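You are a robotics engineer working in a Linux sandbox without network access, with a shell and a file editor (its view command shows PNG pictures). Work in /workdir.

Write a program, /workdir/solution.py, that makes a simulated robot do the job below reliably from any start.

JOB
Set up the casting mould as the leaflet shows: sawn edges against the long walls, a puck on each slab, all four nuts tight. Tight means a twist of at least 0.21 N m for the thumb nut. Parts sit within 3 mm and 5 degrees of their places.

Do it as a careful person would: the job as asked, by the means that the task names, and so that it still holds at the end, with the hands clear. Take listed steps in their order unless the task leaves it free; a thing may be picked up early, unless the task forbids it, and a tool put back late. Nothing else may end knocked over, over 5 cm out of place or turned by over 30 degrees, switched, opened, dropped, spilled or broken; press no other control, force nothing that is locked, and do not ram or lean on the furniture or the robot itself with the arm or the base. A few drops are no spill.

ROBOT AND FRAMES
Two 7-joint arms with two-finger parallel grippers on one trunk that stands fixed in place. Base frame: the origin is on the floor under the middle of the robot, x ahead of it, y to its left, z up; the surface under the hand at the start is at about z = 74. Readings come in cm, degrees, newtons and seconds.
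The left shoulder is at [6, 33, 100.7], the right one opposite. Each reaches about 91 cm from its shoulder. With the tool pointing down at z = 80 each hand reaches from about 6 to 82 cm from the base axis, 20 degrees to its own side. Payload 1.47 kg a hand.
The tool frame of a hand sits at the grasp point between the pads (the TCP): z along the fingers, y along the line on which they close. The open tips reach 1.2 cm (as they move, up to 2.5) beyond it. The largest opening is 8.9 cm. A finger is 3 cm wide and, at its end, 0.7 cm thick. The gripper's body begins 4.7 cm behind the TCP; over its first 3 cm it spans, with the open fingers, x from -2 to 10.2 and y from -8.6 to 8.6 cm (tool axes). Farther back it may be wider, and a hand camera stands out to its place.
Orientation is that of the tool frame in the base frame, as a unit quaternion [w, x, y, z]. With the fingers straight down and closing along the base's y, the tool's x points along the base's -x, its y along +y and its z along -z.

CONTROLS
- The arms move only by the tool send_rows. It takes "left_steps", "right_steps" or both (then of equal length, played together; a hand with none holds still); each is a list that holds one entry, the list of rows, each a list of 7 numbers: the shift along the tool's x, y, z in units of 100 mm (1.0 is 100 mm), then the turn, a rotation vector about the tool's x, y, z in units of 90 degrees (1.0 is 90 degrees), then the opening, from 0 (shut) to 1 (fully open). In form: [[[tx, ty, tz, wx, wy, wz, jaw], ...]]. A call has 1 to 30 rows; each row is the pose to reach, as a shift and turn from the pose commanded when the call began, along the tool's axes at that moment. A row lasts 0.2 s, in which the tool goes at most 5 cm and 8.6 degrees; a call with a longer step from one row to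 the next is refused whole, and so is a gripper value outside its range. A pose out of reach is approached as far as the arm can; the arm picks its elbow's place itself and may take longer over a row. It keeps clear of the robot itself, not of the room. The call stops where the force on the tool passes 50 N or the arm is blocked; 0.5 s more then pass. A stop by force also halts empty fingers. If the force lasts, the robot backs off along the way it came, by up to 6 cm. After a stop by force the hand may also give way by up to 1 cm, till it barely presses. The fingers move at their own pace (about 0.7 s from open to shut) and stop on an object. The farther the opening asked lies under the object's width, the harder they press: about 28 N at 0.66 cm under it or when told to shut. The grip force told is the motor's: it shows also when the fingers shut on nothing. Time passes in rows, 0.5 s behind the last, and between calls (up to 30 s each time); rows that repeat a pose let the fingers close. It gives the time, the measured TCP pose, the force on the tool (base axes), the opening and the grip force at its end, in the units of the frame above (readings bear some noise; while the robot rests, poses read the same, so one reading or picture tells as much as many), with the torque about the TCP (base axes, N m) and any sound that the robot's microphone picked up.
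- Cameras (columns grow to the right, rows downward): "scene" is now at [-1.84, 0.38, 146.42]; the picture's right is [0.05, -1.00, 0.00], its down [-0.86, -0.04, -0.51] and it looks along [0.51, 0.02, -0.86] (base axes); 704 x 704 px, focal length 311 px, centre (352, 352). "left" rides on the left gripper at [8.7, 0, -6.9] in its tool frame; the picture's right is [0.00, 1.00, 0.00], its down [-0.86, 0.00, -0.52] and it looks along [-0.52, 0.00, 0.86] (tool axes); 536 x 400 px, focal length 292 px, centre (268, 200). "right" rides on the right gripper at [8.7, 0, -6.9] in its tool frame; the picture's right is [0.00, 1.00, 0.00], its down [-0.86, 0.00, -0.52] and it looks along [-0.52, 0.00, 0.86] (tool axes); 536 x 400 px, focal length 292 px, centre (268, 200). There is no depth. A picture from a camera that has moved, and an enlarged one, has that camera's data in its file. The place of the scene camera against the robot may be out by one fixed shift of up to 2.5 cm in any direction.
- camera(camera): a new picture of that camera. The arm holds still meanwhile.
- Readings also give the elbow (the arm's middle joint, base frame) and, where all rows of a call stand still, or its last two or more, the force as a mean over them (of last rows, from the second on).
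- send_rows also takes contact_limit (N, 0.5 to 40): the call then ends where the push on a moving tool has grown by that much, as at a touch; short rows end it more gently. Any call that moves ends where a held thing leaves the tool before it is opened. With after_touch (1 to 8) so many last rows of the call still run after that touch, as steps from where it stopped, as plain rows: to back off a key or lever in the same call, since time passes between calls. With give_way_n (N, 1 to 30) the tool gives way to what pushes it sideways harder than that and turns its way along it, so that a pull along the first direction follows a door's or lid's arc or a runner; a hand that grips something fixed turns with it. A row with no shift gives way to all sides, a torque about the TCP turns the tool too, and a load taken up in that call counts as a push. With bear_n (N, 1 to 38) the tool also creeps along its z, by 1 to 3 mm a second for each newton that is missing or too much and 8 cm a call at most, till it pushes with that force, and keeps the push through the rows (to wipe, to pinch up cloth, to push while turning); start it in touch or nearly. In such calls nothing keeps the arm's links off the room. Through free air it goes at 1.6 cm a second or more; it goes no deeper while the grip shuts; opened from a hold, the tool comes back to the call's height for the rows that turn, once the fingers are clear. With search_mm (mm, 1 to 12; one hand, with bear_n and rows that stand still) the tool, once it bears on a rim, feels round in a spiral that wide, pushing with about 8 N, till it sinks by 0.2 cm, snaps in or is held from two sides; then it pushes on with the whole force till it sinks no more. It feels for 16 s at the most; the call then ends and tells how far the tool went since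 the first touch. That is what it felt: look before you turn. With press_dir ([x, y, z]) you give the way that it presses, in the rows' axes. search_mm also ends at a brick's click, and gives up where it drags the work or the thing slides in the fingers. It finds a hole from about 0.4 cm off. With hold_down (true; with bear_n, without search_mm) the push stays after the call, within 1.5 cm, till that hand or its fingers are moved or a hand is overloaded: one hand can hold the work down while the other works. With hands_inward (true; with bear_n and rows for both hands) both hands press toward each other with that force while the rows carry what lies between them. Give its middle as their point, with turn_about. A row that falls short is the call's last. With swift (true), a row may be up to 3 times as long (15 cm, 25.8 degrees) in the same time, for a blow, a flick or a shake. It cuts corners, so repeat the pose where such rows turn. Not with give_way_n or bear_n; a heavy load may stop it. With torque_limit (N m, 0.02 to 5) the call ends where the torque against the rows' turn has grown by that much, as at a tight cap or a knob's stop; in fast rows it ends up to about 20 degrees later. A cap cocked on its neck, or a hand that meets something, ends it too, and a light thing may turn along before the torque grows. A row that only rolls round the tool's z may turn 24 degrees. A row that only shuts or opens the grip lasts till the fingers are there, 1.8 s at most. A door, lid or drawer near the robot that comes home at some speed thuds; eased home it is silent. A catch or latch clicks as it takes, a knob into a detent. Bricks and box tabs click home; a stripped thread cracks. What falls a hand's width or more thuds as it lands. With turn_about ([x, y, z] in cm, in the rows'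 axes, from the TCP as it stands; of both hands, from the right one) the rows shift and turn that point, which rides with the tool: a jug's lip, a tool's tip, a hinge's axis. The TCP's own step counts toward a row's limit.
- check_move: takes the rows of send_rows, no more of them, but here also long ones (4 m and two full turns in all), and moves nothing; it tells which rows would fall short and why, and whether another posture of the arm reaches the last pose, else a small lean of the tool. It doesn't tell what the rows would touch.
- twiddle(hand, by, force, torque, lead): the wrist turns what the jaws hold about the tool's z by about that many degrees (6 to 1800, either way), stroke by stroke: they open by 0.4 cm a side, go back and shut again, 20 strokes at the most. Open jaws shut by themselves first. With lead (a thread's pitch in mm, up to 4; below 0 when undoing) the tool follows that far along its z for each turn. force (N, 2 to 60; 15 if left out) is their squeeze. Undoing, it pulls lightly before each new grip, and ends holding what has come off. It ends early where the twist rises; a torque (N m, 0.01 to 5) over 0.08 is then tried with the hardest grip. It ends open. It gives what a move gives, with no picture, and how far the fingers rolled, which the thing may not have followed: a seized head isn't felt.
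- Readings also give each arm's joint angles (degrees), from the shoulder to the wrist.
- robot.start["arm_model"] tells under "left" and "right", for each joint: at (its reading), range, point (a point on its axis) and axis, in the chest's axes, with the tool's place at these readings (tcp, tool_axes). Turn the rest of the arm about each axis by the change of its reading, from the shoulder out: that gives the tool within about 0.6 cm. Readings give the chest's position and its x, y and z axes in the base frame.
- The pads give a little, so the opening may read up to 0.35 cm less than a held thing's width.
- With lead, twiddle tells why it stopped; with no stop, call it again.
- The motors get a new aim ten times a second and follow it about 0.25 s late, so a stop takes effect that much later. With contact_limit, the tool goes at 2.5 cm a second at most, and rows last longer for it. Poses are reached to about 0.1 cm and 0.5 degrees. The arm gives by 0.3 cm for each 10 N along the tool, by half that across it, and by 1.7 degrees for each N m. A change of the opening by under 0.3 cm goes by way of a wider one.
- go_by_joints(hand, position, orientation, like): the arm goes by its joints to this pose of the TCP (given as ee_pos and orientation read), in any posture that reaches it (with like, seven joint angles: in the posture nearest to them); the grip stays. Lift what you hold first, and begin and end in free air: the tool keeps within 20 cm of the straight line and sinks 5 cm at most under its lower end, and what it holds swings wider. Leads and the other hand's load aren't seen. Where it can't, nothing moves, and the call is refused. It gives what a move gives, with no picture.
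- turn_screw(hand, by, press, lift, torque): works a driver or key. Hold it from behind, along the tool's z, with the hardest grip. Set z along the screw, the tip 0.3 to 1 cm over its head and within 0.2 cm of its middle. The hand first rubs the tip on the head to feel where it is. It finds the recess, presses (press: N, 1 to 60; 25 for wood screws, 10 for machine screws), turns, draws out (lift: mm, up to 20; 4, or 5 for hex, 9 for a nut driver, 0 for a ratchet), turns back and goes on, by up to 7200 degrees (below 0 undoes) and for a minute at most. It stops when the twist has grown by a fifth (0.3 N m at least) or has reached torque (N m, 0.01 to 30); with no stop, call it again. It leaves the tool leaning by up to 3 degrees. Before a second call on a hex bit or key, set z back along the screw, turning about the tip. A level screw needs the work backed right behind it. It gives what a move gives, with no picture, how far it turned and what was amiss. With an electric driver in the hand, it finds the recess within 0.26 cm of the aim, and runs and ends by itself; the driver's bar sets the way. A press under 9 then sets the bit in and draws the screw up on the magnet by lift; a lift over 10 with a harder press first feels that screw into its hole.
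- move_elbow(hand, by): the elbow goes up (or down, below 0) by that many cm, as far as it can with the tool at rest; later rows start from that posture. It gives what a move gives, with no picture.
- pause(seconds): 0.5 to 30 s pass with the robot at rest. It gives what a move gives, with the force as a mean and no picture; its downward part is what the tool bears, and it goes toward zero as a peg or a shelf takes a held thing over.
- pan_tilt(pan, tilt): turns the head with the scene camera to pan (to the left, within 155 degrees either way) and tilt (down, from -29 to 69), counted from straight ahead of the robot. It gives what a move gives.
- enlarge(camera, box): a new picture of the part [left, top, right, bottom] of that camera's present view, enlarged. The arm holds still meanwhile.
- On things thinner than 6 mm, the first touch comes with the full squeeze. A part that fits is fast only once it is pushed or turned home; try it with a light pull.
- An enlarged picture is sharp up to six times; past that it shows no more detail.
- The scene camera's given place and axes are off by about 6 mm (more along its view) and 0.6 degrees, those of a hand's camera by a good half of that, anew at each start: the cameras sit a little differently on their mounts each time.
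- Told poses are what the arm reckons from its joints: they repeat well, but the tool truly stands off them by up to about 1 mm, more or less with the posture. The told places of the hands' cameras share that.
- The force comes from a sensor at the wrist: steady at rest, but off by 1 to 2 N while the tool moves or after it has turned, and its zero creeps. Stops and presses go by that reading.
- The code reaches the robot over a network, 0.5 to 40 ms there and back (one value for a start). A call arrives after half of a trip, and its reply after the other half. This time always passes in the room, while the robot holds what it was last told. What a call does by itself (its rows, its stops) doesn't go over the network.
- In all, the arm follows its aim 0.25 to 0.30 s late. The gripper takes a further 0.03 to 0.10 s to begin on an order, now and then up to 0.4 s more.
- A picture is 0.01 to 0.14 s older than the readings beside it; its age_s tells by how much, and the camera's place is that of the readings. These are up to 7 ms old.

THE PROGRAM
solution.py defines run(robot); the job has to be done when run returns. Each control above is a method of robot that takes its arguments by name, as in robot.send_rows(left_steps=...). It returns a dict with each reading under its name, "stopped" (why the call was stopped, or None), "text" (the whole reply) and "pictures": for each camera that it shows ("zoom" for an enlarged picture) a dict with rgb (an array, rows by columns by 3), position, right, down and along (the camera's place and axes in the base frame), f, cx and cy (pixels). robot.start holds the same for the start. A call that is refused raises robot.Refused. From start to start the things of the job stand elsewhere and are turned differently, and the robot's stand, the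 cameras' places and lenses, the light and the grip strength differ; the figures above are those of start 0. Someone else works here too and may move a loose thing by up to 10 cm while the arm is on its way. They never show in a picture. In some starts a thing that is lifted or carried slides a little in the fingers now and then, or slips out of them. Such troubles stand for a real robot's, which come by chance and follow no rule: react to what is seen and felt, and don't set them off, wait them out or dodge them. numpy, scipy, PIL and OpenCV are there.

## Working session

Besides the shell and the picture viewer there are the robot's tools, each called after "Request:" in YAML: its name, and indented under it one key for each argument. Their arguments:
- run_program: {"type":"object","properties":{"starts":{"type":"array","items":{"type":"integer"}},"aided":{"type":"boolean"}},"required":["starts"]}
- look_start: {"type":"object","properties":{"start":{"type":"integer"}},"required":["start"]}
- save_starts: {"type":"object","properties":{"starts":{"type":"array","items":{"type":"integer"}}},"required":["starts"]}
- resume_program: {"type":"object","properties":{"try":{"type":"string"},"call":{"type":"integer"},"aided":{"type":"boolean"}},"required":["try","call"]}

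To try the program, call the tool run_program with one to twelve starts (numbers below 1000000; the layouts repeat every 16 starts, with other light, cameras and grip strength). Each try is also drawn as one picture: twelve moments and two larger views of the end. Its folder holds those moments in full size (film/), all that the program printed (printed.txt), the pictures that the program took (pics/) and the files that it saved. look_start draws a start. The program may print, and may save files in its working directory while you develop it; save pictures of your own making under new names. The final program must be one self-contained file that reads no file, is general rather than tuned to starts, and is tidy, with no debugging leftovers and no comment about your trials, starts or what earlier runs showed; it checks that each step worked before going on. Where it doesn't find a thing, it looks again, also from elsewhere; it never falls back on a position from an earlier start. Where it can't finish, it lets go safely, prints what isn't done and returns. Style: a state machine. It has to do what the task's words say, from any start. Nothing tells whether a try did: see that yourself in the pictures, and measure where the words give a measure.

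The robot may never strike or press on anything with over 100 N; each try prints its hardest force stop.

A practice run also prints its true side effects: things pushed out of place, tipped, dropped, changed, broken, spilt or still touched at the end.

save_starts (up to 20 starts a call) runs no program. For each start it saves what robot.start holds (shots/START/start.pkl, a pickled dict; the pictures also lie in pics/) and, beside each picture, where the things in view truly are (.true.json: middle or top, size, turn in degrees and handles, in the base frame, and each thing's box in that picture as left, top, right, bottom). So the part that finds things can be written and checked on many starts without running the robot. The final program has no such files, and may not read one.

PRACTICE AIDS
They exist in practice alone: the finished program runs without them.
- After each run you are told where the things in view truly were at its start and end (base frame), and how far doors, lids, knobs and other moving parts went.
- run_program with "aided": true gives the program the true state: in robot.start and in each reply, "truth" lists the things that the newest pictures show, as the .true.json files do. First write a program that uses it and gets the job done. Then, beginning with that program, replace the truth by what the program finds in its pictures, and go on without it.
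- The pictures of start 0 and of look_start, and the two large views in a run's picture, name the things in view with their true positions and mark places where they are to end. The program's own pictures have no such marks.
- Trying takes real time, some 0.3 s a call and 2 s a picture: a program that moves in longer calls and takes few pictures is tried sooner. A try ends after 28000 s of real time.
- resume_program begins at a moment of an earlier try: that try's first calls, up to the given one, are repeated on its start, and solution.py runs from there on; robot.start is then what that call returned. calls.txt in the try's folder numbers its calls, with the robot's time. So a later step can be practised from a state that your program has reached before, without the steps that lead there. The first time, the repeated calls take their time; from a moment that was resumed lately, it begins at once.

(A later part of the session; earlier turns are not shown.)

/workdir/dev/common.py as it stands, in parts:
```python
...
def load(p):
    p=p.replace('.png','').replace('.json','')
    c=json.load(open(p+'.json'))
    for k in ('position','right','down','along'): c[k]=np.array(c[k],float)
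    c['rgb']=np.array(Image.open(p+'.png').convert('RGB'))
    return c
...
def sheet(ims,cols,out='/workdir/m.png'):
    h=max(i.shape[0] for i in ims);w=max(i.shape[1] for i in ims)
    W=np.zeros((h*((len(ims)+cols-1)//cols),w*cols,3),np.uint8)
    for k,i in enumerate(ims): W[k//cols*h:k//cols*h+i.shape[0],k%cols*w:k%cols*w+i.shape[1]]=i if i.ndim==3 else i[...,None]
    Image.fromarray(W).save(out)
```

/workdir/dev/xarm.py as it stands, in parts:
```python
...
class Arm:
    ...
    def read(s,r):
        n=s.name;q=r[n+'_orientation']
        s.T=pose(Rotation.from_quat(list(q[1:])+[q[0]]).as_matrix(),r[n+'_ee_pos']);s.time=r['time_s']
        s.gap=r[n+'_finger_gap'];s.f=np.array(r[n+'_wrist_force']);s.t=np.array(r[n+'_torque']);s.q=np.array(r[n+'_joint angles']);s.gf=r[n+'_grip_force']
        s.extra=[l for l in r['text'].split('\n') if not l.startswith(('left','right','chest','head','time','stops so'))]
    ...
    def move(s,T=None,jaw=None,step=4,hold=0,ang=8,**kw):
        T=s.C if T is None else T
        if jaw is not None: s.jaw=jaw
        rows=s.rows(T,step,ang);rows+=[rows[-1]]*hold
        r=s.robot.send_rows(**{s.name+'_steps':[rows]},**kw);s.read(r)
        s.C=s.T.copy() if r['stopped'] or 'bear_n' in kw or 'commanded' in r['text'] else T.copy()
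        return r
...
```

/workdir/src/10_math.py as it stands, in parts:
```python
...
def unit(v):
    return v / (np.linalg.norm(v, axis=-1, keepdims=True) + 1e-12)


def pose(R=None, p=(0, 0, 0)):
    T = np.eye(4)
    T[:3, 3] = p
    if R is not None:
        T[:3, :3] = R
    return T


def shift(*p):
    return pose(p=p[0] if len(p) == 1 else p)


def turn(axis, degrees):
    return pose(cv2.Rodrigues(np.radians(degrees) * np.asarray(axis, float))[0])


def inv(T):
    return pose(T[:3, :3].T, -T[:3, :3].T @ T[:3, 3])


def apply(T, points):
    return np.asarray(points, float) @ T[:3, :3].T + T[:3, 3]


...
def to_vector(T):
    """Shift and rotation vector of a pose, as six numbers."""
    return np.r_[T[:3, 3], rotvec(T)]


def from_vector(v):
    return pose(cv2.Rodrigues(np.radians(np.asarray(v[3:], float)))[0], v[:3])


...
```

View /workdir/m.png

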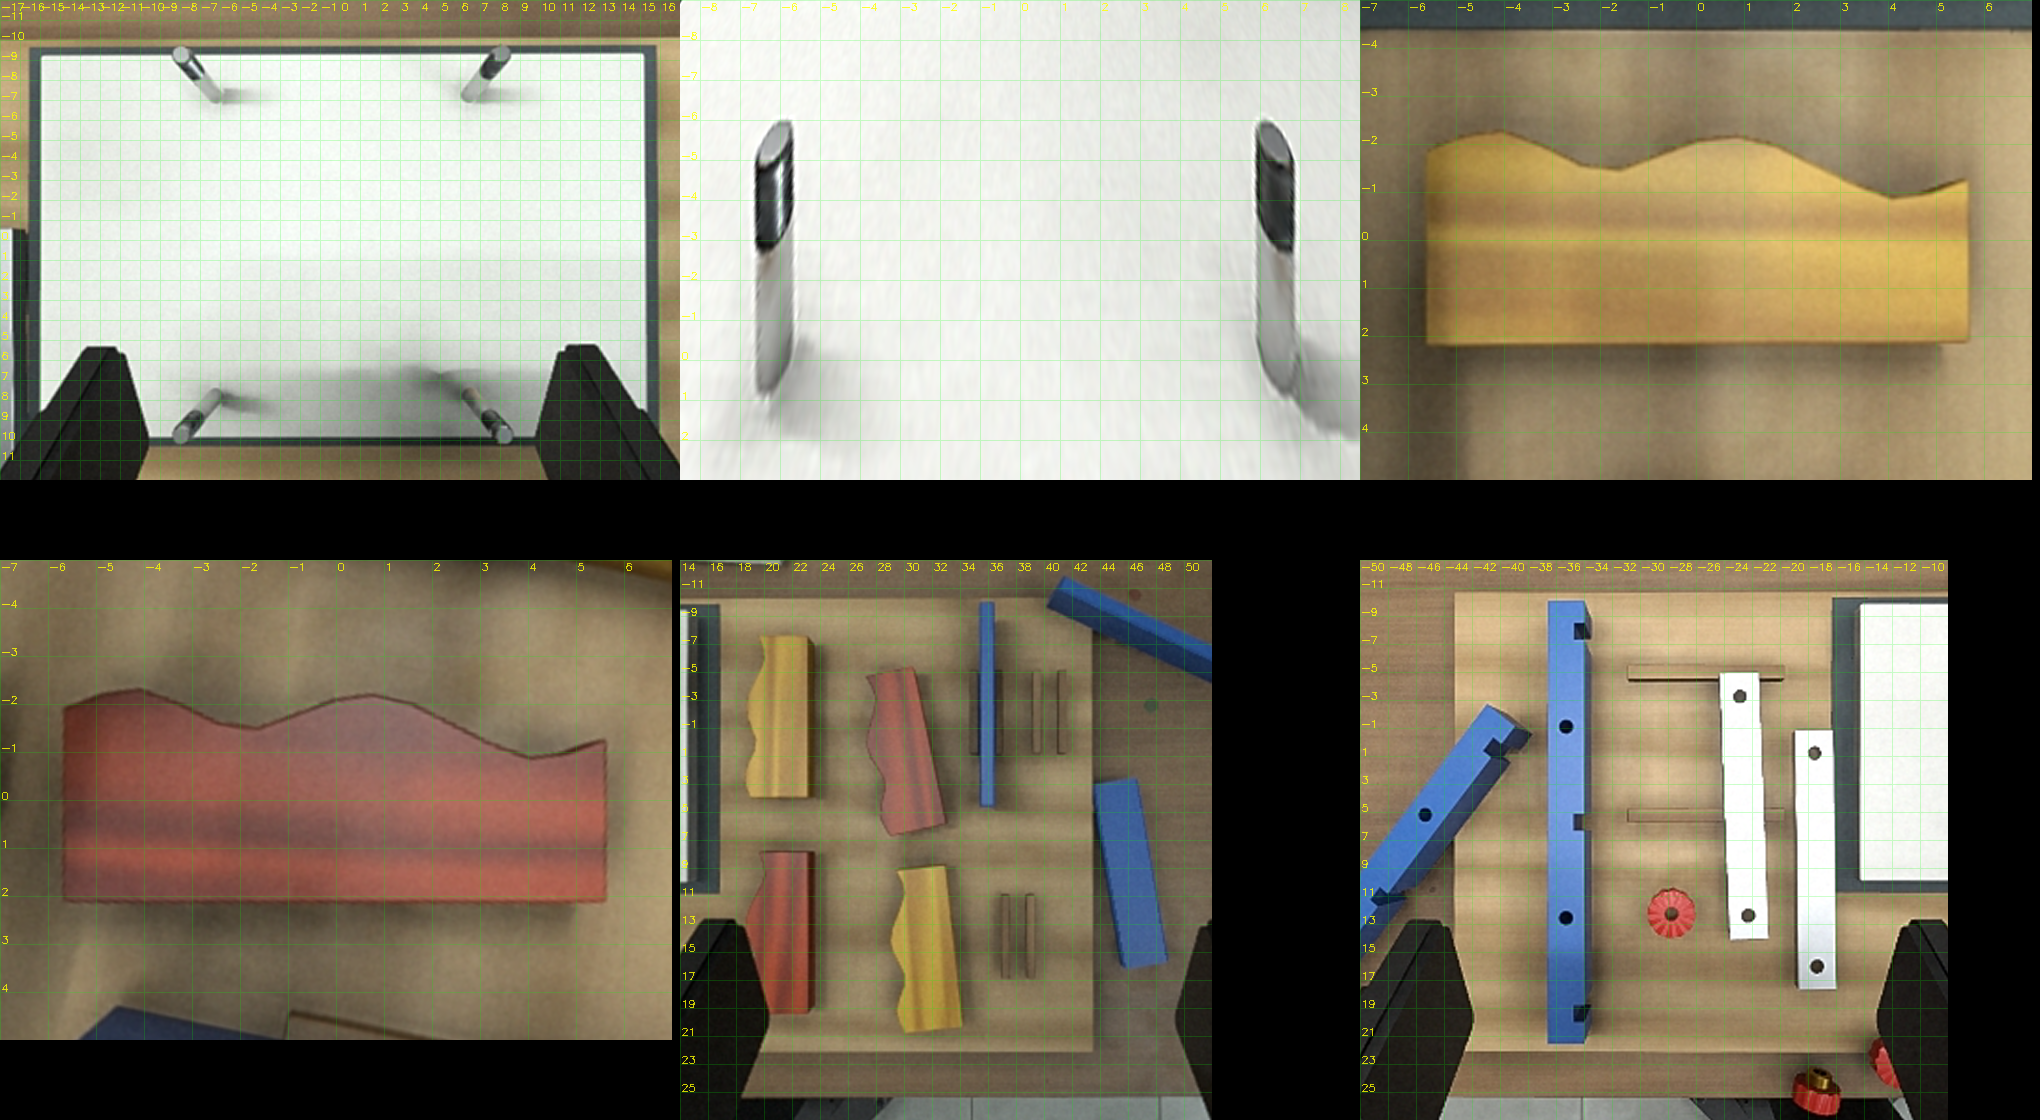

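```bash
cd /workdir/dev; cat > col.py <<'E'
from common import *
exec(open('../src/10_math.py').read())
np.set_printoptions(precision=2,suppress=True,linewidth=170)
M={0:(51.2,-2.9),1:(76.2,7.1),2:(71.2,7.1),3:(76.2,7.1),4:(71.2,7.1),5:(71.2,-2.9),6:(76.2,2.1),7:(71.2,-2.9),8:(76.2,7.1),9:(76.2,-2.9),10:(71.2,-7.9),11:(71.2,2.1),12:(66.2,-7.9),13:(66.2,12.1),14:(66.2,-2.9),15:(76.2,-2.9)}
ims=[]
for s in range(16):
    for h in ('left','right'):
        ims.append(cv2.resize(load(f'../shots/{s}/pics/000_{h}')['rgb'],None,fx=.46,fy=.46,interpolation=cv2.INTER_AREA))
sheet(ims,8)
E
python3 col.py
```

```text
(no output)
```

View /workdir/m.png

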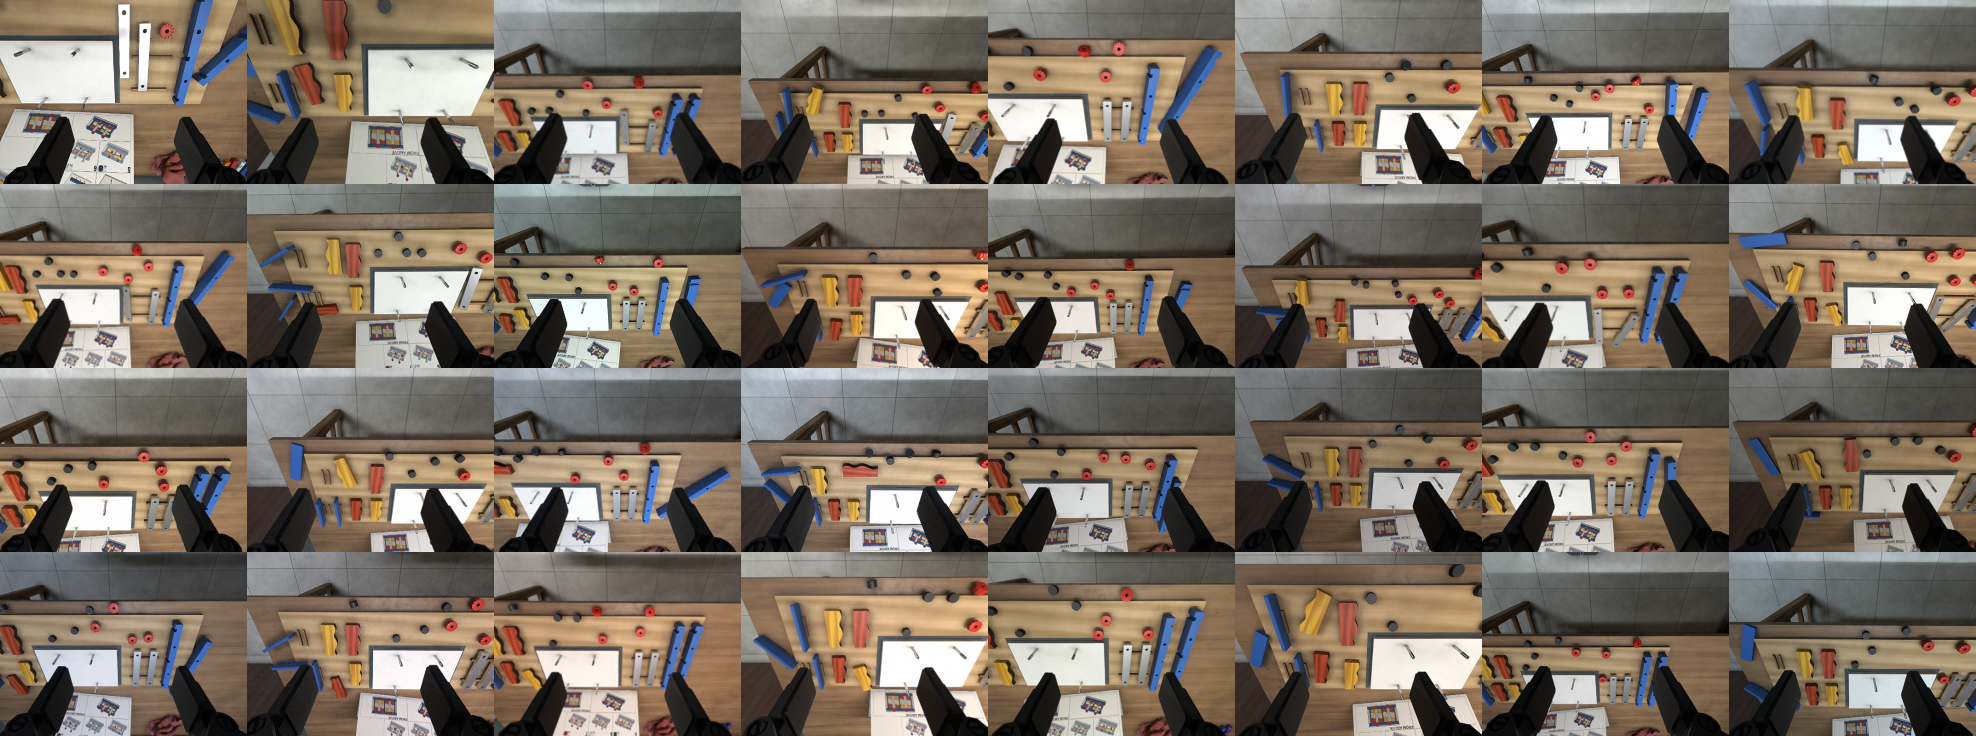

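```bash
cd /workdir/src; cat > 30_shapes.py <<'E'

# ---------------------------------------------------------------------------
# Shapes of the kit and of the gripper
# ---------------------------------------------------------------------------

PLATE = (19.0, 30.0, 1.5)
STUD_X, STUD_Y, STUD_HEIGHT, STUD_RADIUS = 7.5, 6.25, 5.5, 0.4
HOLE_RADIUS = 0.485
GROOVE_STEP, GROOVE_WIDTH, GROOVE_DEPTH = 12.5, 1.12, 0.68
LIVE_EDGE = [1.25, 0.97, 0.85, 1.15, 1.55, 1.95, 2.15, 2.05, 1.7, 1.43, 1.55, 1.95, 2.2, 2.15, 1.9]
KNOB_RADIUS, KNOB_FOOT, COLLAR_RADIUS, BORE_RADIUS = 1.53, -0.3, 0.7, 0.42
BOARD = (-22.0, 10.5, -42.5, 44.0)
BOARD_BELOW_PLATE, BOARD_THICKNESS = 1.6, 1.4
PAD_HALF_WIDTH, PAD_THICKNESS, PAD_LENGTH, FULL_GAP = 1.55, 0.65, 3.8, 8.88


class Solids:
    """Boxes and cylinders, each as a pose, half sizes and a flag that tells a cylinder."""

    def __init__(self, items=(), arrays=None):
        self.T, self.half, self.round = arrays or (np.array([i[0] for i in items]).reshape(-1, 4, 4),
                                                   np.array([i[1] for i in items], float).reshape(-1, 3),
                                                   np.array([i[2] for i in items], bool))

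    def moved(self, T):
        return Solids(arrays=(T @ self.T, self.half, self.round))

    def grown(self, margin):
        return Solids(arrays=(self.T, self.half + margin, self.round))

    def subset(self, keep):
        return Solids(arrays=(self.T[keep], self.half[keep], self.round[keep]))

    def near(self, point, reach):
        return self.subset(self.distances(np.reshape(point, (1, 3)))[:, 0] < reach)

    @staticmethod
    def joined(groups):
        groups = [Solids(), *groups]
        return Solids(arrays=tuple(np.concatenate([getattr(g, k) for g in groups]) for k in ("T", "half", "round")))

    def local(self, points):
        return (points[None] - self.T[:, None, :3, 3]) @ self.T[:, :3, :3]

    def distances(self, points):
        """Signed distance of every point from every solid."""
        q = np.abs(self.local(points))
        q[self.round, :, 0] = np.hypot(q[self.round, :, 0], q[self.round, :, 1])
        q[self.round, :, 1] = -99
        q -= self.half[:, None]
        outside = np.maximum(q, 0)
        deepest = np.maximum(np.maximum(q[..., 0], q[..., 1]), q[..., 2])
        return np.sqrt(np.einsum("spk,spk->sp", outside, outside)) + np.minimum(deepest, 0)

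    def distance(self, points):
        return self.distances(points).min(0, initial=99.0)

    def first_hit(self, starts, ends):
        """For each segment, the share of its way at which it meets a solid (inf: never)."""
        a = self.local(starts)
        d = self.local(np.broadcast_to(ends, starts.shape)) - a
        d[np.abs(d) < 1e-9] = 1e-9
        middle, half = -a / d, self.half[:, None] / np.abs(d)
        ar, dr = a[self.round, :, :2], d[self.round, :, :2]
        square = np.sum(dr * dr, -1)
        nearest = -np.sum(ar * dr, -1) / square
        chord = (self.half[self.round, :1] ** 2 - np.sum((ar + nearest[..., None] * dr) ** 2, -1)) / square
        middle[self.round, :, :2] = nearest[..., None]
        half[self.round, :, :2] = (np.sign(chord) * np.sqrt(np.abs(chord)))[..., None]
        low, high = middle - half, middle + half
        enter = np.maximum(np.maximum(low[..., 0], low[..., 1]), np.maximum(low[..., 2], 0))
        leave = np.minimum(np.minimum(high[..., 0], high[..., 1]), np.minimum(high[..., 2], 1))
        return np.where(enter < leave, enter, np.inf).min(0, initial=np.inf)

    def corners(self):
        signs = np.array(list(itertools.product((-1, 1), repeat=3)), float)
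        ring = np.array([[np.cos(a), np.sin(a), z] for a in np.radians(range(0, 360, 30)) for z in (-1, 1)])
        return np.vstack([apply(T, (ring if r else signs) * h) for T, h, r in zip(self.T, self.half, self.round)])


def block(x0, x1, y0, y1, z0, z1):
    low, high = np.array([x0, y0, z0]), np.array([x1, y1, z1])
    return shift((low + high) / 2), np.abs(high - low) / 2, False


def cylinder(x, y, radius, z0, z1):
    return shift(x, y, (z0 + z1) / 2), (radius, radius, (z1 - z0) / 2), True


def beam(a, b, across, half_width, half_thickness):
    a, b = np.array(a, float), np.array(b, float)
    along = unit(b - a)
    R = np.column_stack([across, np.cross(along, across), along])
    return pose(R, (a + b) / 2), (half_width, half_thickness, np.linalg.norm(b - a) / 2), False


class Shape:
    """What a thing is made of (solids) and what can be seen of it (points along its edges).

    Each edge point has its tangent and, for both faces that meet there, the normal, the extent and
    whether the face has the thing's colour. Points with a radius lie on the axis of a round edge.
    """

    def __init__(self, name, colour, solids, spacing=0.3):
        self.name, self.colour, self.spacing = name, colour, spacing
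        self.solids = Solids(solids)
        self.corners = self.solids.corners()
        self.half = np.abs(self.corners).max(0)
        self.round = bool(self.solids.round.all())
        self.flips = [np.eye(4)]
        self.rows = np.zeros((0, 18))

    point = property(lambda self: self.rows[:, 0:3])
    tangent = property(lambda self: self.rows[:, 3:6])
    normals = property(lambda self: self.rows[:, 6:12].reshape(-1, 2, 3))
    extents = property(lambda self: self.rows[:, 12:14])
    tinted = property(lambda self: self.rows[:, 14:16] > 0)
    radius = property(lambda self: self.rows[:, 16])
    length = property(lambda self: self.rows[:, 17])

    def edge(self, a, b, normals=np.zeros((2, 3)), extents=(9, 9), tinted=(0, 0), radius=0.0):
        a, b = np.array(a, float), np.array(b, float)
        size = np.linalg.norm(b - a)
        n = max(1, round(size / self.spacing))
        rest = np.r_[unit(b - a), np.ravel(normals), extents, tinted, radius, size / n]
        self.rows = np.vstack([self.rows] + [np.r_[a + (b - a) * (k + 0.5) / n, rest] for k in range(n)])

    def prism(self, outline, low, high, breadth, face=1, sides=1, levels=(1, -1)):
        """Edges of an outline (material to its left) that is drawn up from low to high."""
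        corners = np.c_[outline, np.zeros(len(outline))]
        steps = np.roll(corners, -1, 0) - corners
        normals, sizes = np.cross(unit(steps), Z), np.linalg.norm(steps, axis=1)
        sides = np.broadcast_to(sides, len(corners))
        for i, a in enumerate(corners):
            for up in levels:
                lift = Z * (high if up > 0 else low)
                self.edge(a + lift, a + steps[i] + lift, (up * Z, normals[i]), (breadth, high - low),
                          (face, sides[i]) if sides[i] >= 0 else (0, 0))
            if np.cross(normals[i - 1], normals[i])[2] > 0.7:
                self.edge(a + low * Z, a + high * Z, normals[[i - 1, i]], sizes[[i - 1, i]],
                          sides[[i - 1, i]] if min(sides[[i - 1, i]]) >= 0 else (0, 0))
        return self

    def hole(self, x, radius, low, high):
        return self.prism(circle(radius, 16)[::-1] + [x, 0], low, high, 0.8, sides=-1)

    def same_when_flipped(self, *axes):
        self.flips += [turn(axis, 180) for axis in axes]
        return self


def circle(radius, n):
    a = np.arange(n) * 2 * np.pi / n
    return np.c_[np.cos(a), np.sin(a)] * radius / np.cos(np.pi / n)


def rectangle(x0, x1, y0, y1):
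    return [(x0, y0), (x1, y0), (x1, y1), (x0, y1)]


def plain_bar(name, colour, x, y, z, sides=1):
    shape = Shape(name, colour, [block(-x, x, -y, y, -z, z)]).same_when_flipped(X, Y, Z)
    return shape.prism(rectangle(-x, x, -y, y), -z, z, 2 * y, sides=sides)


def long_wall():
    x, y, z = 14.5, 1.2, 1.7
    floor = y - GROOVE_DEPTH
    outline, sides, cuts = [(-x, y), (-x, -y), (x, -y), (x, y)], [1, 1, 1, 1], [x]
    for middle in (GROOVE_STEP, 0, -GROOVE_STEP):
        a, b = middle + GROOVE_WIDTH / 2, middle - GROOVE_WIDTH / 2
        outline += [(a, y), (a, floor), (b, floor), (b, y)]
        sides += [-1, -1, -1, 1]
        cuts += [a, b]
    ribs = [block(a, b, -y, y, -z, z) for a, b in np.reshape(cuts + [-x], (-1, 2))]
    shape = Shape("long wall", "blue", [block(-x, x, -y, floor, -z, z)] + ribs).same_when_flipped(Y)
    shape.prism(outline, -z, z, 2 * y, sides=sides)
    return shape.hole(STUD_Y, HOLE_RADIUS, -z, z).hole(-STUD_Y, HOLE_RADIUS, -z, z)


def clamp_bar():
    shape = plain_bar("clamp bar", "pale", 9.0, 1.3, 0.6, sides=0)
    return shape.hole(STUD_X, HOLE_RADIUS, -0.6, 0.6).hole(-STUD_X, HOLE_RADIUS, -0.6, 0.6)


def slab(colour):
    x, y, z = 5.6, 2.2, 0.9
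    xs = np.linspace(-x, x, len(LIVE_EDGE))
    strips = [block(xs[i], xs[i + 2], -y, min(LIVE_EDGE[i:i + 3]), -z, z) for i in range(0, len(xs) - 1, 2)]
    outline = [(-x, -y), (x, -y), *zip(xs[::-1], LIVE_EDGE[::-1])]
    sides = [1, 1] + [0] * (len(xs) - 1) + [1]
    return Shape(colour + " slab", colour, strips).prism(outline, -z, z, 3.5, sides=sides)


def puck():
    shape = Shape("puck", "dark", [cylinder(0, 0, 1.2, -0.8, 0.8)]).same_when_flipped(X)
    for side in (1, -1):
        shape.edge(-0.8 * Z, 0.8 * Z, tinted=(1, 1), radius=side * 1.2)
    return shape.prism(circle(1.2, 32), -0.8, 0.8, 2.0)


def thumb_nut():
    solids = [cylinder(0, 0, KNOB_RADIUS, KNOB_FOOT, 1.1), cylinder(0, 0, COLLAR_RADIUS, -1.1, KNOB_FOOT)]
    shape = Shape("thumb nut", "red", solids)
    for side in (1, -1):
        shape.edge(KNOB_FOOT * Z, 1.1 * Z, tinted=(1, 1), radius=side * (KNOB_RADIUS + 0.04))
        shape.edge(-1.1 * Z, KNOB_FOOT * Z, radius=side * COLLAR_RADIUS)
    shape.prism(circle(KNOB_RADIUS, 41), KNOB_FOOT, 1.1, 2.0)
    shape.prism(circle(COLLAR_RADIUS, 16), -1.1, KNOB_FOOT, 1.0, sides=-1, levels=(-1,))
    return shape.hole(0, BORE_RADIUS, -1.1, 1.1)


def stud_places():
    return [(a * STUD_X, b * STUD_Y) for a in (1, -1) for b in (1, -1)]


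def base_plate(bevel=0.15):
    x, y, z = PLATE[0] / 2, PLATE[1] / 2, PLATE[2]
    studs = [cylinder(a, b, STUD_RADIUS, 0, STUD_HEIGHT) for a, b in stud_places()]
    shape = Shape("base plate", "pale", [block(-x, x, -y, y, -z, 0)] + studs, 0.5)
    corners = np.c_[rectangle(bevel - x, x - bevel, bevel - y, y - bevel), np.zeros(4)]
    for a, b in zip(corners, np.roll(corners, -1, 0)):
        for up, level in ((1, -bevel), (-1, bevel - z)):
            shape.edge(a + level * Z, b + level * Z, (up * Z, np.cross(unit(b - a), Z)), (9, z), (1, 1), bevel)
    shape.spacing = 0.25
    for a, b in stud_places():
        for side in (1, -1):
            shape.edge((a, b, 0.4), (a, b, STUD_HEIGHT - 0.2), radius=side * STUD_RADIUS)
    return shape


def kit_board():
    """The board that the kit comes on, with its rails and racks, from the middle of the mat."""
    rails = [block(x - 0.4, x + 0.4, 20.4, 31.4, 0, 1.0) for x in (-5.2, 4.8)]
    racks = [block(x - 3, x + 3, y + side * 0.6, y + side * 1.1, 0, 0.8)
             for x, y in ((2.3, -35.9), (2.3, -40.3), (-13.7, -38.1)) for side in (1, -1)]
    shape = Shape("board", None, [block(*BOARD, -BOARD_THICKNESS, 0)] + rails + racks, 0.6)
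    for T, (x, y, z) in zip(shape.solids.T, shape.solids.half):
        shape.prism(np.array(rectangle(-x, x, -y, y)) + T[:2, 3], T[2, 3] - z, T[2, 3] + z, 2 * min(x, y), levels=(1,))
    return shape


def tip_reach(gap):
    """How far the finger tips stand out beyond the TCP at this opening."""
    return np.sqrt(5.5 ** 2 - (gap / 2 - 0.894) ** 2) - 3.0


def fingers(gap):
    tip, inner, items = tip_reach(gap), gap / 2, []
    knee = [np.interp(gap, (0, 2.68, 4.88, 8.88), v) for v in ((4.7, 5.9, 6.8, 8.0), (-4.3, -4.8, -5.4, -6.8))]
    for s in (1, -1):
        items += [block(-PAD_HALF_WIDTH, PAD_HALF_WIDTH, s * inner, s * (inner + PAD_THICKNESS), tip - PAD_LENGTH, tip),
                  block(-0.8, 0.8, s * (inner + 0.3), s * (inner + 1.3), tip - 4.5, tip - 0.95),
                  block(-1.4, 1.4, s * (inner + 0.3), s * (inner + 1.7), tip - 5.5, tip - 3.8),
                  beam((0, s * (inner + 1.1), tip - 4.5), (0, s * knee[0], knee[1]), X, 0.9, 0.7),
                  beam((0, s * (inner + 1.0), tip - 4.5), (0, s * 2.0, -7.5), X, 1.4, 0.65),
                  beam((0, s * knee[0], knee[1] + 0.3), (0, s * 3.5, -9.0), X, 0.8, 0.7)]
    return Solids(items)


HAND_BODY = Solids([block(-2.0, 2.9, -5.1, 5.1, -8, -4.7), block(-2.6, 3.2, -5.1, 5.1, -11, -7),
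                    block(-3.5, 3.7, -5.0, 5.0, -15, -10), block(-5.5, -2.5, -1.7, 1.7, -12, -8),
                    beam((3.5, 0, -12), (9, 0, -8.5), Y, 0.7, 0.6), beam((8.95, 0, -7.3), (10.0, 0, -9.1), Y, 1.3, 1.3),
                    cylinder(0, 0, 4.2, -22, -15), block(-1, 1, -5.4, 5.4, -17.5, -15)])


def gripper(gap):
    return Solids.joined([fingers(gap), HAND_BODY])


LONG_WALL, SHORT_WALL = long_wall(), plain_bar("short wall", "blue", 6.8, 0.5, 1.7)
RED_SLAB, YELLOW_SLAB = slab("red"), slab("yellow")
PUCK, BAR, NUT = puck(), clamp_bar(), thumb_nut()
BASE_PLATE, KIT_BOARD = base_plate(), kit_board()
SLABS = (RED_SLAB, YELLOW_SLAB)
KIT = {LONG_WALL: 2, SHORT_WALL: 3, RED_SLAB: 2, YELLOW_SLAB: 2, BAR: 2, NUT: 4, PUCK: 4}


class Body:
    """A thing at a pose."""

    def __init__(self, shape, T):
        self.shape, self.T = shape, T

    p = property(lambda self: self.T[:3, 3])

    def solids(self):
        return self.shape.solids.moved(self.T)

E
cat > 40_vision.py <<'E'

# ---------------------------------------------------------------------------
# Pictures, and fitting shapes to their edges
# ---------------------------------------------------------------------------

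def ramp(value, low, high):
    return np.clip((value - low) / (high - low), 0, 1)


class Camera:
    """What has been learnt about a camera: how it sits on its mount, and its colour cast."""

    def __init__(self, name):
        self.name, self.mount, self.balance = name, np.zeros(6), np.ones(3, np.float32)
        self.mount_spread = np.array([2.0] * 3 + [0.8] * 3 if name == "scene" else [0.4] * 3 + [0.5] * 3)
        self.jitter = np.array([0.03] * 3 + [0.02] * 3 if name == "scene" else [0.04] * 3 + [0.06] * 3)


class View:
    """One picture, with the robot's parts that may hide things in it."""

    def __init__(self, picture, camera, blockers):
        axes = np.column_stack([picture[k] for k in ("right", "down", "along")])
        self.told = pose(Rotation.from_matrix(axes).as_matrix(), picture["position"])
        self.f, self.centre = picture["f"], np.array([picture["cx"], picture["cy"]]) - 0.5
        self.raw = np.asarray(picture["rgb"])
        self.rgb = cv2.GaussianBlur(self.raw.astype(np.float32), (0, 0), 0.6)
        self.size = np.array(self.rgb.shape[1::-1])
        self.camera, self.blockers, self.own, self.masks = camera, blockers, np.zeros(6), {}

    @property
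    def T(self):
        return self.told @ from_vector(self.camera.mount) @ from_vector(self.own)

    def project(self, points):
        q = apply(inv(self.T), points)
        return self.centre + self.f * q[..., :2] / np.maximum(q[..., 2:], 1e-3)

    def inside(self, pixels, margin=0):
        return np.all((pixels >= margin) & (pixels <= self.size - 1 - margin), -1)

    def shows(self, points, solids=None):
        """Which points lie in the picture with nothing in front of them."""
        eye = self.T[:3, 3]
        seen = self.inside(self.project(points), 2)
        if seen.any():
            solids = Solids.joined([self.blockers] + ([solids] if solids else []))
            spots = points[seen]
            middle = spots.mean(0)
            towards = solids.T[:, :3, 3] - middle
            way = eye - middle
            off = np.linalg.norm(towards - np.clip(towards @ way / (way @ way), 0, 1)[:, None] * way, axis=1)
            spread = np.linalg.norm(spots - middle, axis=1).max()
            solids = solids.subset(off < spread + np.linalg.norm(solids.half, axis=1))
            rays = unit(eye - spots)
            seen[seen] = np.isinf(solids.first_hit(spots + 0.12 * rays, eye - 0.5 * rays))
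        return seen

    @staticmethod
    def sample(image, pixels):
        grid = pixels.astype(np.float32)
        return cv2.remap(image, grid[..., 0], grid[..., 1], cv2.INTER_LINEAR, borderMode=cv2.BORDER_REPLICATE)

    def mask(self, colour):
        """How well each pixel fits a colour of the kit, from 0 to 1."""
        if colour not in self.masks:
            self.masks[colour] = colour_mask(self.rgb * self.camera.balance, colour).astype(np.float32)
        return self.masks[colour]


class Outline:
    """The edge points of a body that a view shows."""

    def __init__(self, view, body, scenery, by_colour=False):
        shape, R = body.shape, body.T[:3, :3]
        sight = apply(inv(body.T), view.T[:3, 3]) - shape.point
        scale = view.f / np.linalg.norm(sight, axis=1)
        sight = unit(sight)
        facing = np.einsum("nfk,nk->nf", shape.normals, sight)
        front = facing > 0
        barrel, rounded = ~shape.normals.any((1, 2)), shape.radius != 0
        flank = unit(np.cross(shape.tangent, sight))
        outward = np.where(barrel[:, None], flank * np.sign(shape.radius)[:, None], shape.normals.sum(1))
        flank *= np.sign(np.sum(flank * outward, 1, keepdims=True) + 1e-9)
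        points = shape.point + flank * np.abs(shape.radius)[:, None]
        rim = barrel | (front[:, 0] != front[:, 1])
        breadth = np.where(front, facing * shape.extents * scale[:, None], 99).min(1)
        if by_colour:
            shown = front & shape.tinted
            keep = (shown[:, 0] != shown[:, 1]) | (barrel & shape.tinted[:, 0])
            beyond = np.where(shown[:, :1], shape.normals[:, 1], shape.normals[:, 0])
            outward = np.where(barrel[:, None], outward, beyond)
        else:
            keep = (rim | (front.all(1) & ~rounded)) & ((breadth > 3) | (rim & (breadth < 0.5)))
        keep &= np.abs(np.sum(shape.tangent * sight, 1)) < 0.97
        self.whole = np.sum(shape.length[keep])
        keep[keep] = view.shows(apply(body.T, points[keep]), Solids.joined([scenery, body.solids().grown(-0.06)]))
        self.view, self.body, self.points, self.scale = view, body, points[keep], scale[keep]
        self.index, self.length = np.flatnonzero(keep), shape.length[keep]
        world = apply(body.T, self.points)
        self.pixels = view.project(world)
        along = (view.project(world + 0.01 * shape.tangent[keep] @ R.T) - self.pixels) / 0.01
        self.along = unit(along)
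        self.normal = self.along[:, ::-1] * [1, -1]
        away = view.project(world + 0.01 * outward[keep] @ R.T) - self.pixels
        self.normal *= np.sign(np.sum(away * self.normal, 1, keepdims=True) + 1e-12)
        self.share = np.minimum(np.linalg.norm(along, axis=1) * self.length / 10, np.minimum(1, self.length / 0.6))
        self.by_colour = by_colour
        self.offset, self.found = np.zeros(len(world)), np.zeros(len(world), bool)

    def profiles(self, image, steps):
        line = self.pixels[:, None] + steps[None, :, None] * self.normal[:, None]
        return sum(View.sample(image, line + k * self.along[:, None]) for k in (-1, 0, 1)) / 3

    def search(self, reach):
        """Looks across each edge point, as far as `reach` cm, for the edge in the picture."""
        if not len(self.points):
            return self
        limit = np.maximum(reach * self.scale, 2.0)[:, None]
        steps = np.arange(-np.ceil(limit.max()) - 4, np.ceil(limit.max()) + 4.1, 0.5)
        if self.by_colour:
            line = self.profiles(self.view.mask(self.body.shape.colour), steps)
            slope, least = -ndimage.gaussian_filter1d(line, 2.0, axis=1, order=1), 0.06
        else:
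            line = self.profiles(self.view.rgb, steps)
            change = ndimage.gaussian_filter1d(line, 1.0, axis=1, order=1)
            slope, least = np.sqrt(np.square(change) @ np.float32([0.3, 0.5, 0.2])), 1.5
        before, here, after = slope[:, :-2], slope[:, 1:-1], slope[:, 2:]
        steps = steps[1:-1]
        peak = (here >= before) & (here > after) & (here > least) & (np.abs(steps) <= limit)
        peak &= here > 0.5 * ndimage.maximum_filter1d(here, 13, axis=1)
        merit = peak * np.sqrt(np.clip(here, 0, 10 * least)) * np.exp(-(steps / limit) ** 2)
        rows, best = np.arange(len(merit)), merit.argmax(1)
        a, b, c = before[rows, best], here[rows, best], after[rows, best]
        self.found = merit[rows, best] > 0
        self.offset = steps[best] + 0.5 * np.clip(0.5 * (c - a) / np.maximum(2 * b - a - c, 1e-6), -1, 1)
        return self

    def misfit(self):
        """Pixel distances from the found edges, the points, and how the distances grow as they move."""
        camera = self.view.T
        world = apply(self.body.T, self.points)
        q = apply(inv(camera), world)
        slant = q[:, :2] / q[:, 2:]
        miss = np.sum((self.view.centre + self.view.f * slant - self.pixels) * self.normal, 1) - self.offset
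        gradient = np.c_[self.normal, -np.sum(self.normal * slant, 1)] * self.view.f / q[:, 2:]
        return miss, world, gradient @ camera[:3, :3].T

    def matched(self, tolerance):
        """Length of the outline that lies within `tolerance` cm (or a pixel) of an edge in the picture."""
        return np.sum(self.length[self.found & (np.abs(self.offset) < np.maximum(1.0, tolerance * self.scale))])


class Freedom:
    """How far some bodies may be off together: three shifts and three turns in the axes of a frame."""

    def __init__(self, bodies, spread, frame=None):
        self.bodies = bodies if isinstance(bodies, list) else [bodies]
        self.frame = shift(self.bodies[0].p) if frame is None else frame
        self.spread, self.value = np.array(spread, float), np.zeros(6)
        self.doubt = self.spread

    def motion(self):
        return self.frame @ from_vector(self.value) @ inv(self.frame)


def lever(gradient, points, origin, axes):
    return np.c_[gradient @ axes, np.radians(np.cross(points - origin, gradient) @ axes)]


ROUGH = ((1.2, True), (0.7, True), (0.35, True))
FINE = ((0.2, False), (0.1, False), (0.06, False))


def fit(views, freedoms, scenery, stages, fixed=(), jitter=True, mounts=()):
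    """Moves bodies and cameras, within their freedom, till the edges lie on those in the pictures.

    `scenery` lists the bodies that may hide edges; `fixed` bodies are matched but stay.
    """
    bodies = list(dict.fromkeys([b for f in freedoms for b in f.bodies] + list(fixed)))
    origin = {b: b.T for b in bodies}
    shaky = list(views) if jitter else []
    blocks = ([(f, f.value, f.spread) for f in freedoms] + [(v, v.own, v.camera.jitter) for v in shaky]
              + [(c, c.mount, c.mount_spread) for c in mounts])
    column = {owner: 6 * k for k, (owner, _, _) in enumerate(blocks)}
    prior = 1 / np.concatenate([spread for _, _, spread in blocks]) ** 2
    outlines, system = [], np.diag(prior)
    for reach, by_colour in stages:
        outlines = []
        for body in bodies:
            others = Solids.joined([b.solids() for b in scenery if b is not body])
            outlines += [Outline(v, body, others, by_colour and bool(body.shape.colour)).search(reach) for v in views]
        outlines = [o for o in outlines if o.found.any()]
        for tightness in (1.0, 0.6, 0.35, 0.25):
            system = np.diag(prior)
            pull = -prior * np.concatenate([value for _, value, _ in blocks])
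            for o in outlines:
                miss, points, gradient = o.misfit()
                noise = np.hypot(0.6, 0.04 * o.scale) if by_colour else np.hypot(0.25, 0.01 * o.scale)
                tolerance = np.maximum(tightness * reach * o.scale, 1.5 * noise)
                weight = o.found * o.share / noise ** 2 / (1 + (miss / tolerance) ** 2) ** 2
                owners = [f for f in freedoms if o.body in f.bodies]
                levers = [lever(gradient, points, apply(f.frame, f.value[:3]), f.frame[:3, :3]) for f in owners]
                eye = o.view.T
                for owner in (o.view, o.view.camera):
                    if owner in column:
                        owners.append(owner)
                        levers.append(-lever(gradient, points, eye[:3, 3], eye[:3, :3]))
                if owners:
                    J, at = np.hstack(levers), np.concatenate([column[w] + np.arange(6) for w in owners])
                    system[np.ix_(at, at)] += J.T @ (J * weight[:, None])
                    pull[at] -= J.T @ (weight * miss)
            for (_, value, _), step in zip(blocks, np.linalg.solve(system, pull).reshape(-1, 6)):
                value += step
            for body in bodies:
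                body.T = origin[body]
                for f in freedoms:
                    if body in f.bodies:
                        body.T = f.motion() @ body.T
    for f, doubt in zip(freedoms, np.sqrt(np.diag(np.linalg.inv(system))).reshape(-1, 6)):
        f.doubt = doubt
    return outlines

E
cat > 35_colour.py <<'E'

def colour_mask(rgb, colour):
    r, g, b = np.moveaxis(np.log(rgb + 6), -1, 0)
    warm, ruddy = g - b, r - g
    if colour == "blue":
        return ramp(b - r, 0.1, 0.5)
    if colour == "red":
        return ramp(ruddy, 0.35, 0.6)
    if colour == "yellow":
        return ramp(warm, 0.55, 0.8) * ramp(ruddy, 0.6, 0.45)
    level = g - np.percentile(g[::4, ::4], 60)
    grey = ramp(np.abs(r - b), 0.35, 0.15)
    return grey * (ramp(level, -0.6, -0.3) if colour == "pale" else ramp(level, -0.1, -0.4))

E
cd ../dev; cat > env.py <<'E'
from common import *
import sys,time
for _f in sorted(glob.glob('/workdir/src/[0-9]*.py')): exec(compile(open(_f).read(),_f,'exec'))
np.set_printoptions(precision=3,suppress=True,linewidth=170)
def draw(v,outs,sc=2,tol=.7):
    im=cv2.resize(v.raw,None,fx=sc,fy=sc,interpolation=cv2.INTER_CUBIC)
    for o in outs:
        if o.view is not v or not len(o.points): continue
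        m,w,_=o.misfit()
        for p,f,e in zip(v.project(w),o.found,m):
            c=(0,255,0) if f and abs(e)<tol else ((255,0,0) if e>0 else (0,255,255)) if f else (255,0,255)
            cv2.circle(im,tuple(np.round(((p+.5)*sc-.5)*8).astype(int)),8,c,-1,cv2.LINE_AA,3)
    return im
E
cat > t2.py <<'E'
exec(open('env.py').read())
log=pickle.load(open('../runs/005_start0/log.pkl','rb'))
cams={n:Camera(n) for n in ('left','right')}
V=[];last=None
for c in log:
    if c['tag']=='g' or (last is not None and c['tag']!='nut' and np.allclose(last,c['position'],atol=.05)): continue
    last=c['position']
    V.append(View(c,cams[c['hand']],Solids.joined([gripper(g).moved(T).grown(.25) for T,g,q in c['tool'].values()])))
B=lambda s,x,y,z,a:Body(s,shift(x,y,z)@turn(Z,a))
plate=B(BASE_PLATE,51.2,-2.9,77,0)
fx=[B(LONG_WALL,45.5,31.8,77.1,180),B(SHORT_WALL,53.5,-38.8,77.1,0),B(RED_SLAB,38,-24.2,76.3,0),B(YELLOW_SLAB,53,-24.2,76.3,0),B(RED_SLAB,50.6,-32.7,76.3,12),B(BAR,42.9,14.9,76,1),B(BAR,46.6,20,77,2),B(NUT,39.3,24.9,76.5,0),B(PUCK,33.4,-14.6,76.2,0)]
board=B(KIT_BOARD,51.2,-2.9,75.4,0)
t=time.time()
sc=[plate,board]+fx
for st in (ROUGH+FINE,FINE):
  F=[Freedom(plate,[1,1,1,.01,.01,1])]+[Freedom(b,[.1,.1,.003,.01,.01,1]) for b in fx]
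  outs=fit(V,F+([Freedom(board,[1,1,.003,.01,.01,.01])] if st is FINE else []),sc,st,mounts=list(cams.values()))
if __name__=='__main__':
  print(time.time()-t)
  for b in sc: print(b.shape.name,to_vector(b.T))
  for c in cams.values(): print(c.mount)
  for v in V: print(v.camera.name,v.T[:3,:3]@v.own[:3],v.T[:3,:3]@v.own[3:])
  sheet([draw(V[i],outs,1.8) for i in (1,7,13,14)],2)
E
python3 t2.py
```

```text
8.120239973068237
base plate [51.086 -2.889 77.133 -0.013 -0.006 -0.003]
board [51.166 -2.875 75.407 -0.005  0.018  0.   ]
long wall [  45.526   32.011   77.097    0.003    0.    -179.898]
short wall [ 53.605 -38.929  77.101   0.003   0.001   0.174]
red slab [ 38.031 -24.112  76.298   0.001  -0.003  -0.135]
yellow slab [ 53.068 -24.116  76.3    -0.001   0.001   0.049]
red slab [ 50.639 -32.64   76.301  -0.001   0.     11.83 ]
clamp bar [42.945 15.02  75.995  0.003  0.005  0.679]
clamp bar [46.672 20.148 77.003  0.003 -0.003  2.189]
thumb nut [39.292 25.084 76.5   -0.     0.    -0.162]
puck [ 33.415 -14.547  76.2    -0.      0.     -0.087]
[-0.036  0.074 -0.161  0.06  -0.21  -0.099]
[ 0.124  0.075  0.227  0.554 -0.139  0.156]
right [-0.042  0.127  0.053] [0.09  0.012 0.014]
right [ 0.011 -0.009  0.053] [ 0.169  0.012 -0.017]
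right [0.013 0.106 0.022] [0.092 0.086 0.02 ]
right [0.027 0.054 0.025] [ 0.113 -0.047  0.062]
right [-0.012  0.116  0.026] [-0.016 -0.03   0.01 ]
right [ 0.047 -0.228 -0.335] [-0.03  -0.164 -0.122]
right [-0.016  0.015  0.111] [-0.043  0.139  0.048]
right [-0.042  0.035 -0.002] [0.04  0.04  0.027]
left [ 0.044 -0.036 -0.05 ] [-0.039 -0.018 -0.022]
left [ 0.005 -0.046 -0.007] [-0.051 -0.008 -0.022]
left [ 0.044 -0.075  0.017] [-0.011 -0.028  0.029]
left [ 0.039 -0.022 -0.066] [ 0.025  0.046 -0.029]
left [ 0.075 -0.078 -0.073] [0.101 0.05  0.061]
left [-0.257 -0.009 -0.025] [ 0.016  0.093 -0.038]
left [ 0.024 -0.005 -0.005] [ 0.021 -0.055  0.011]
left [0.002 0.026 0.009] [-0.019 -0.136  0.05 ]
left [-0.001  0.007  0.066] [0.013 0.024 0.023]
left [ 0.026 -0.017 -0.053] [ 0.005 -0.026 -0.002]
```

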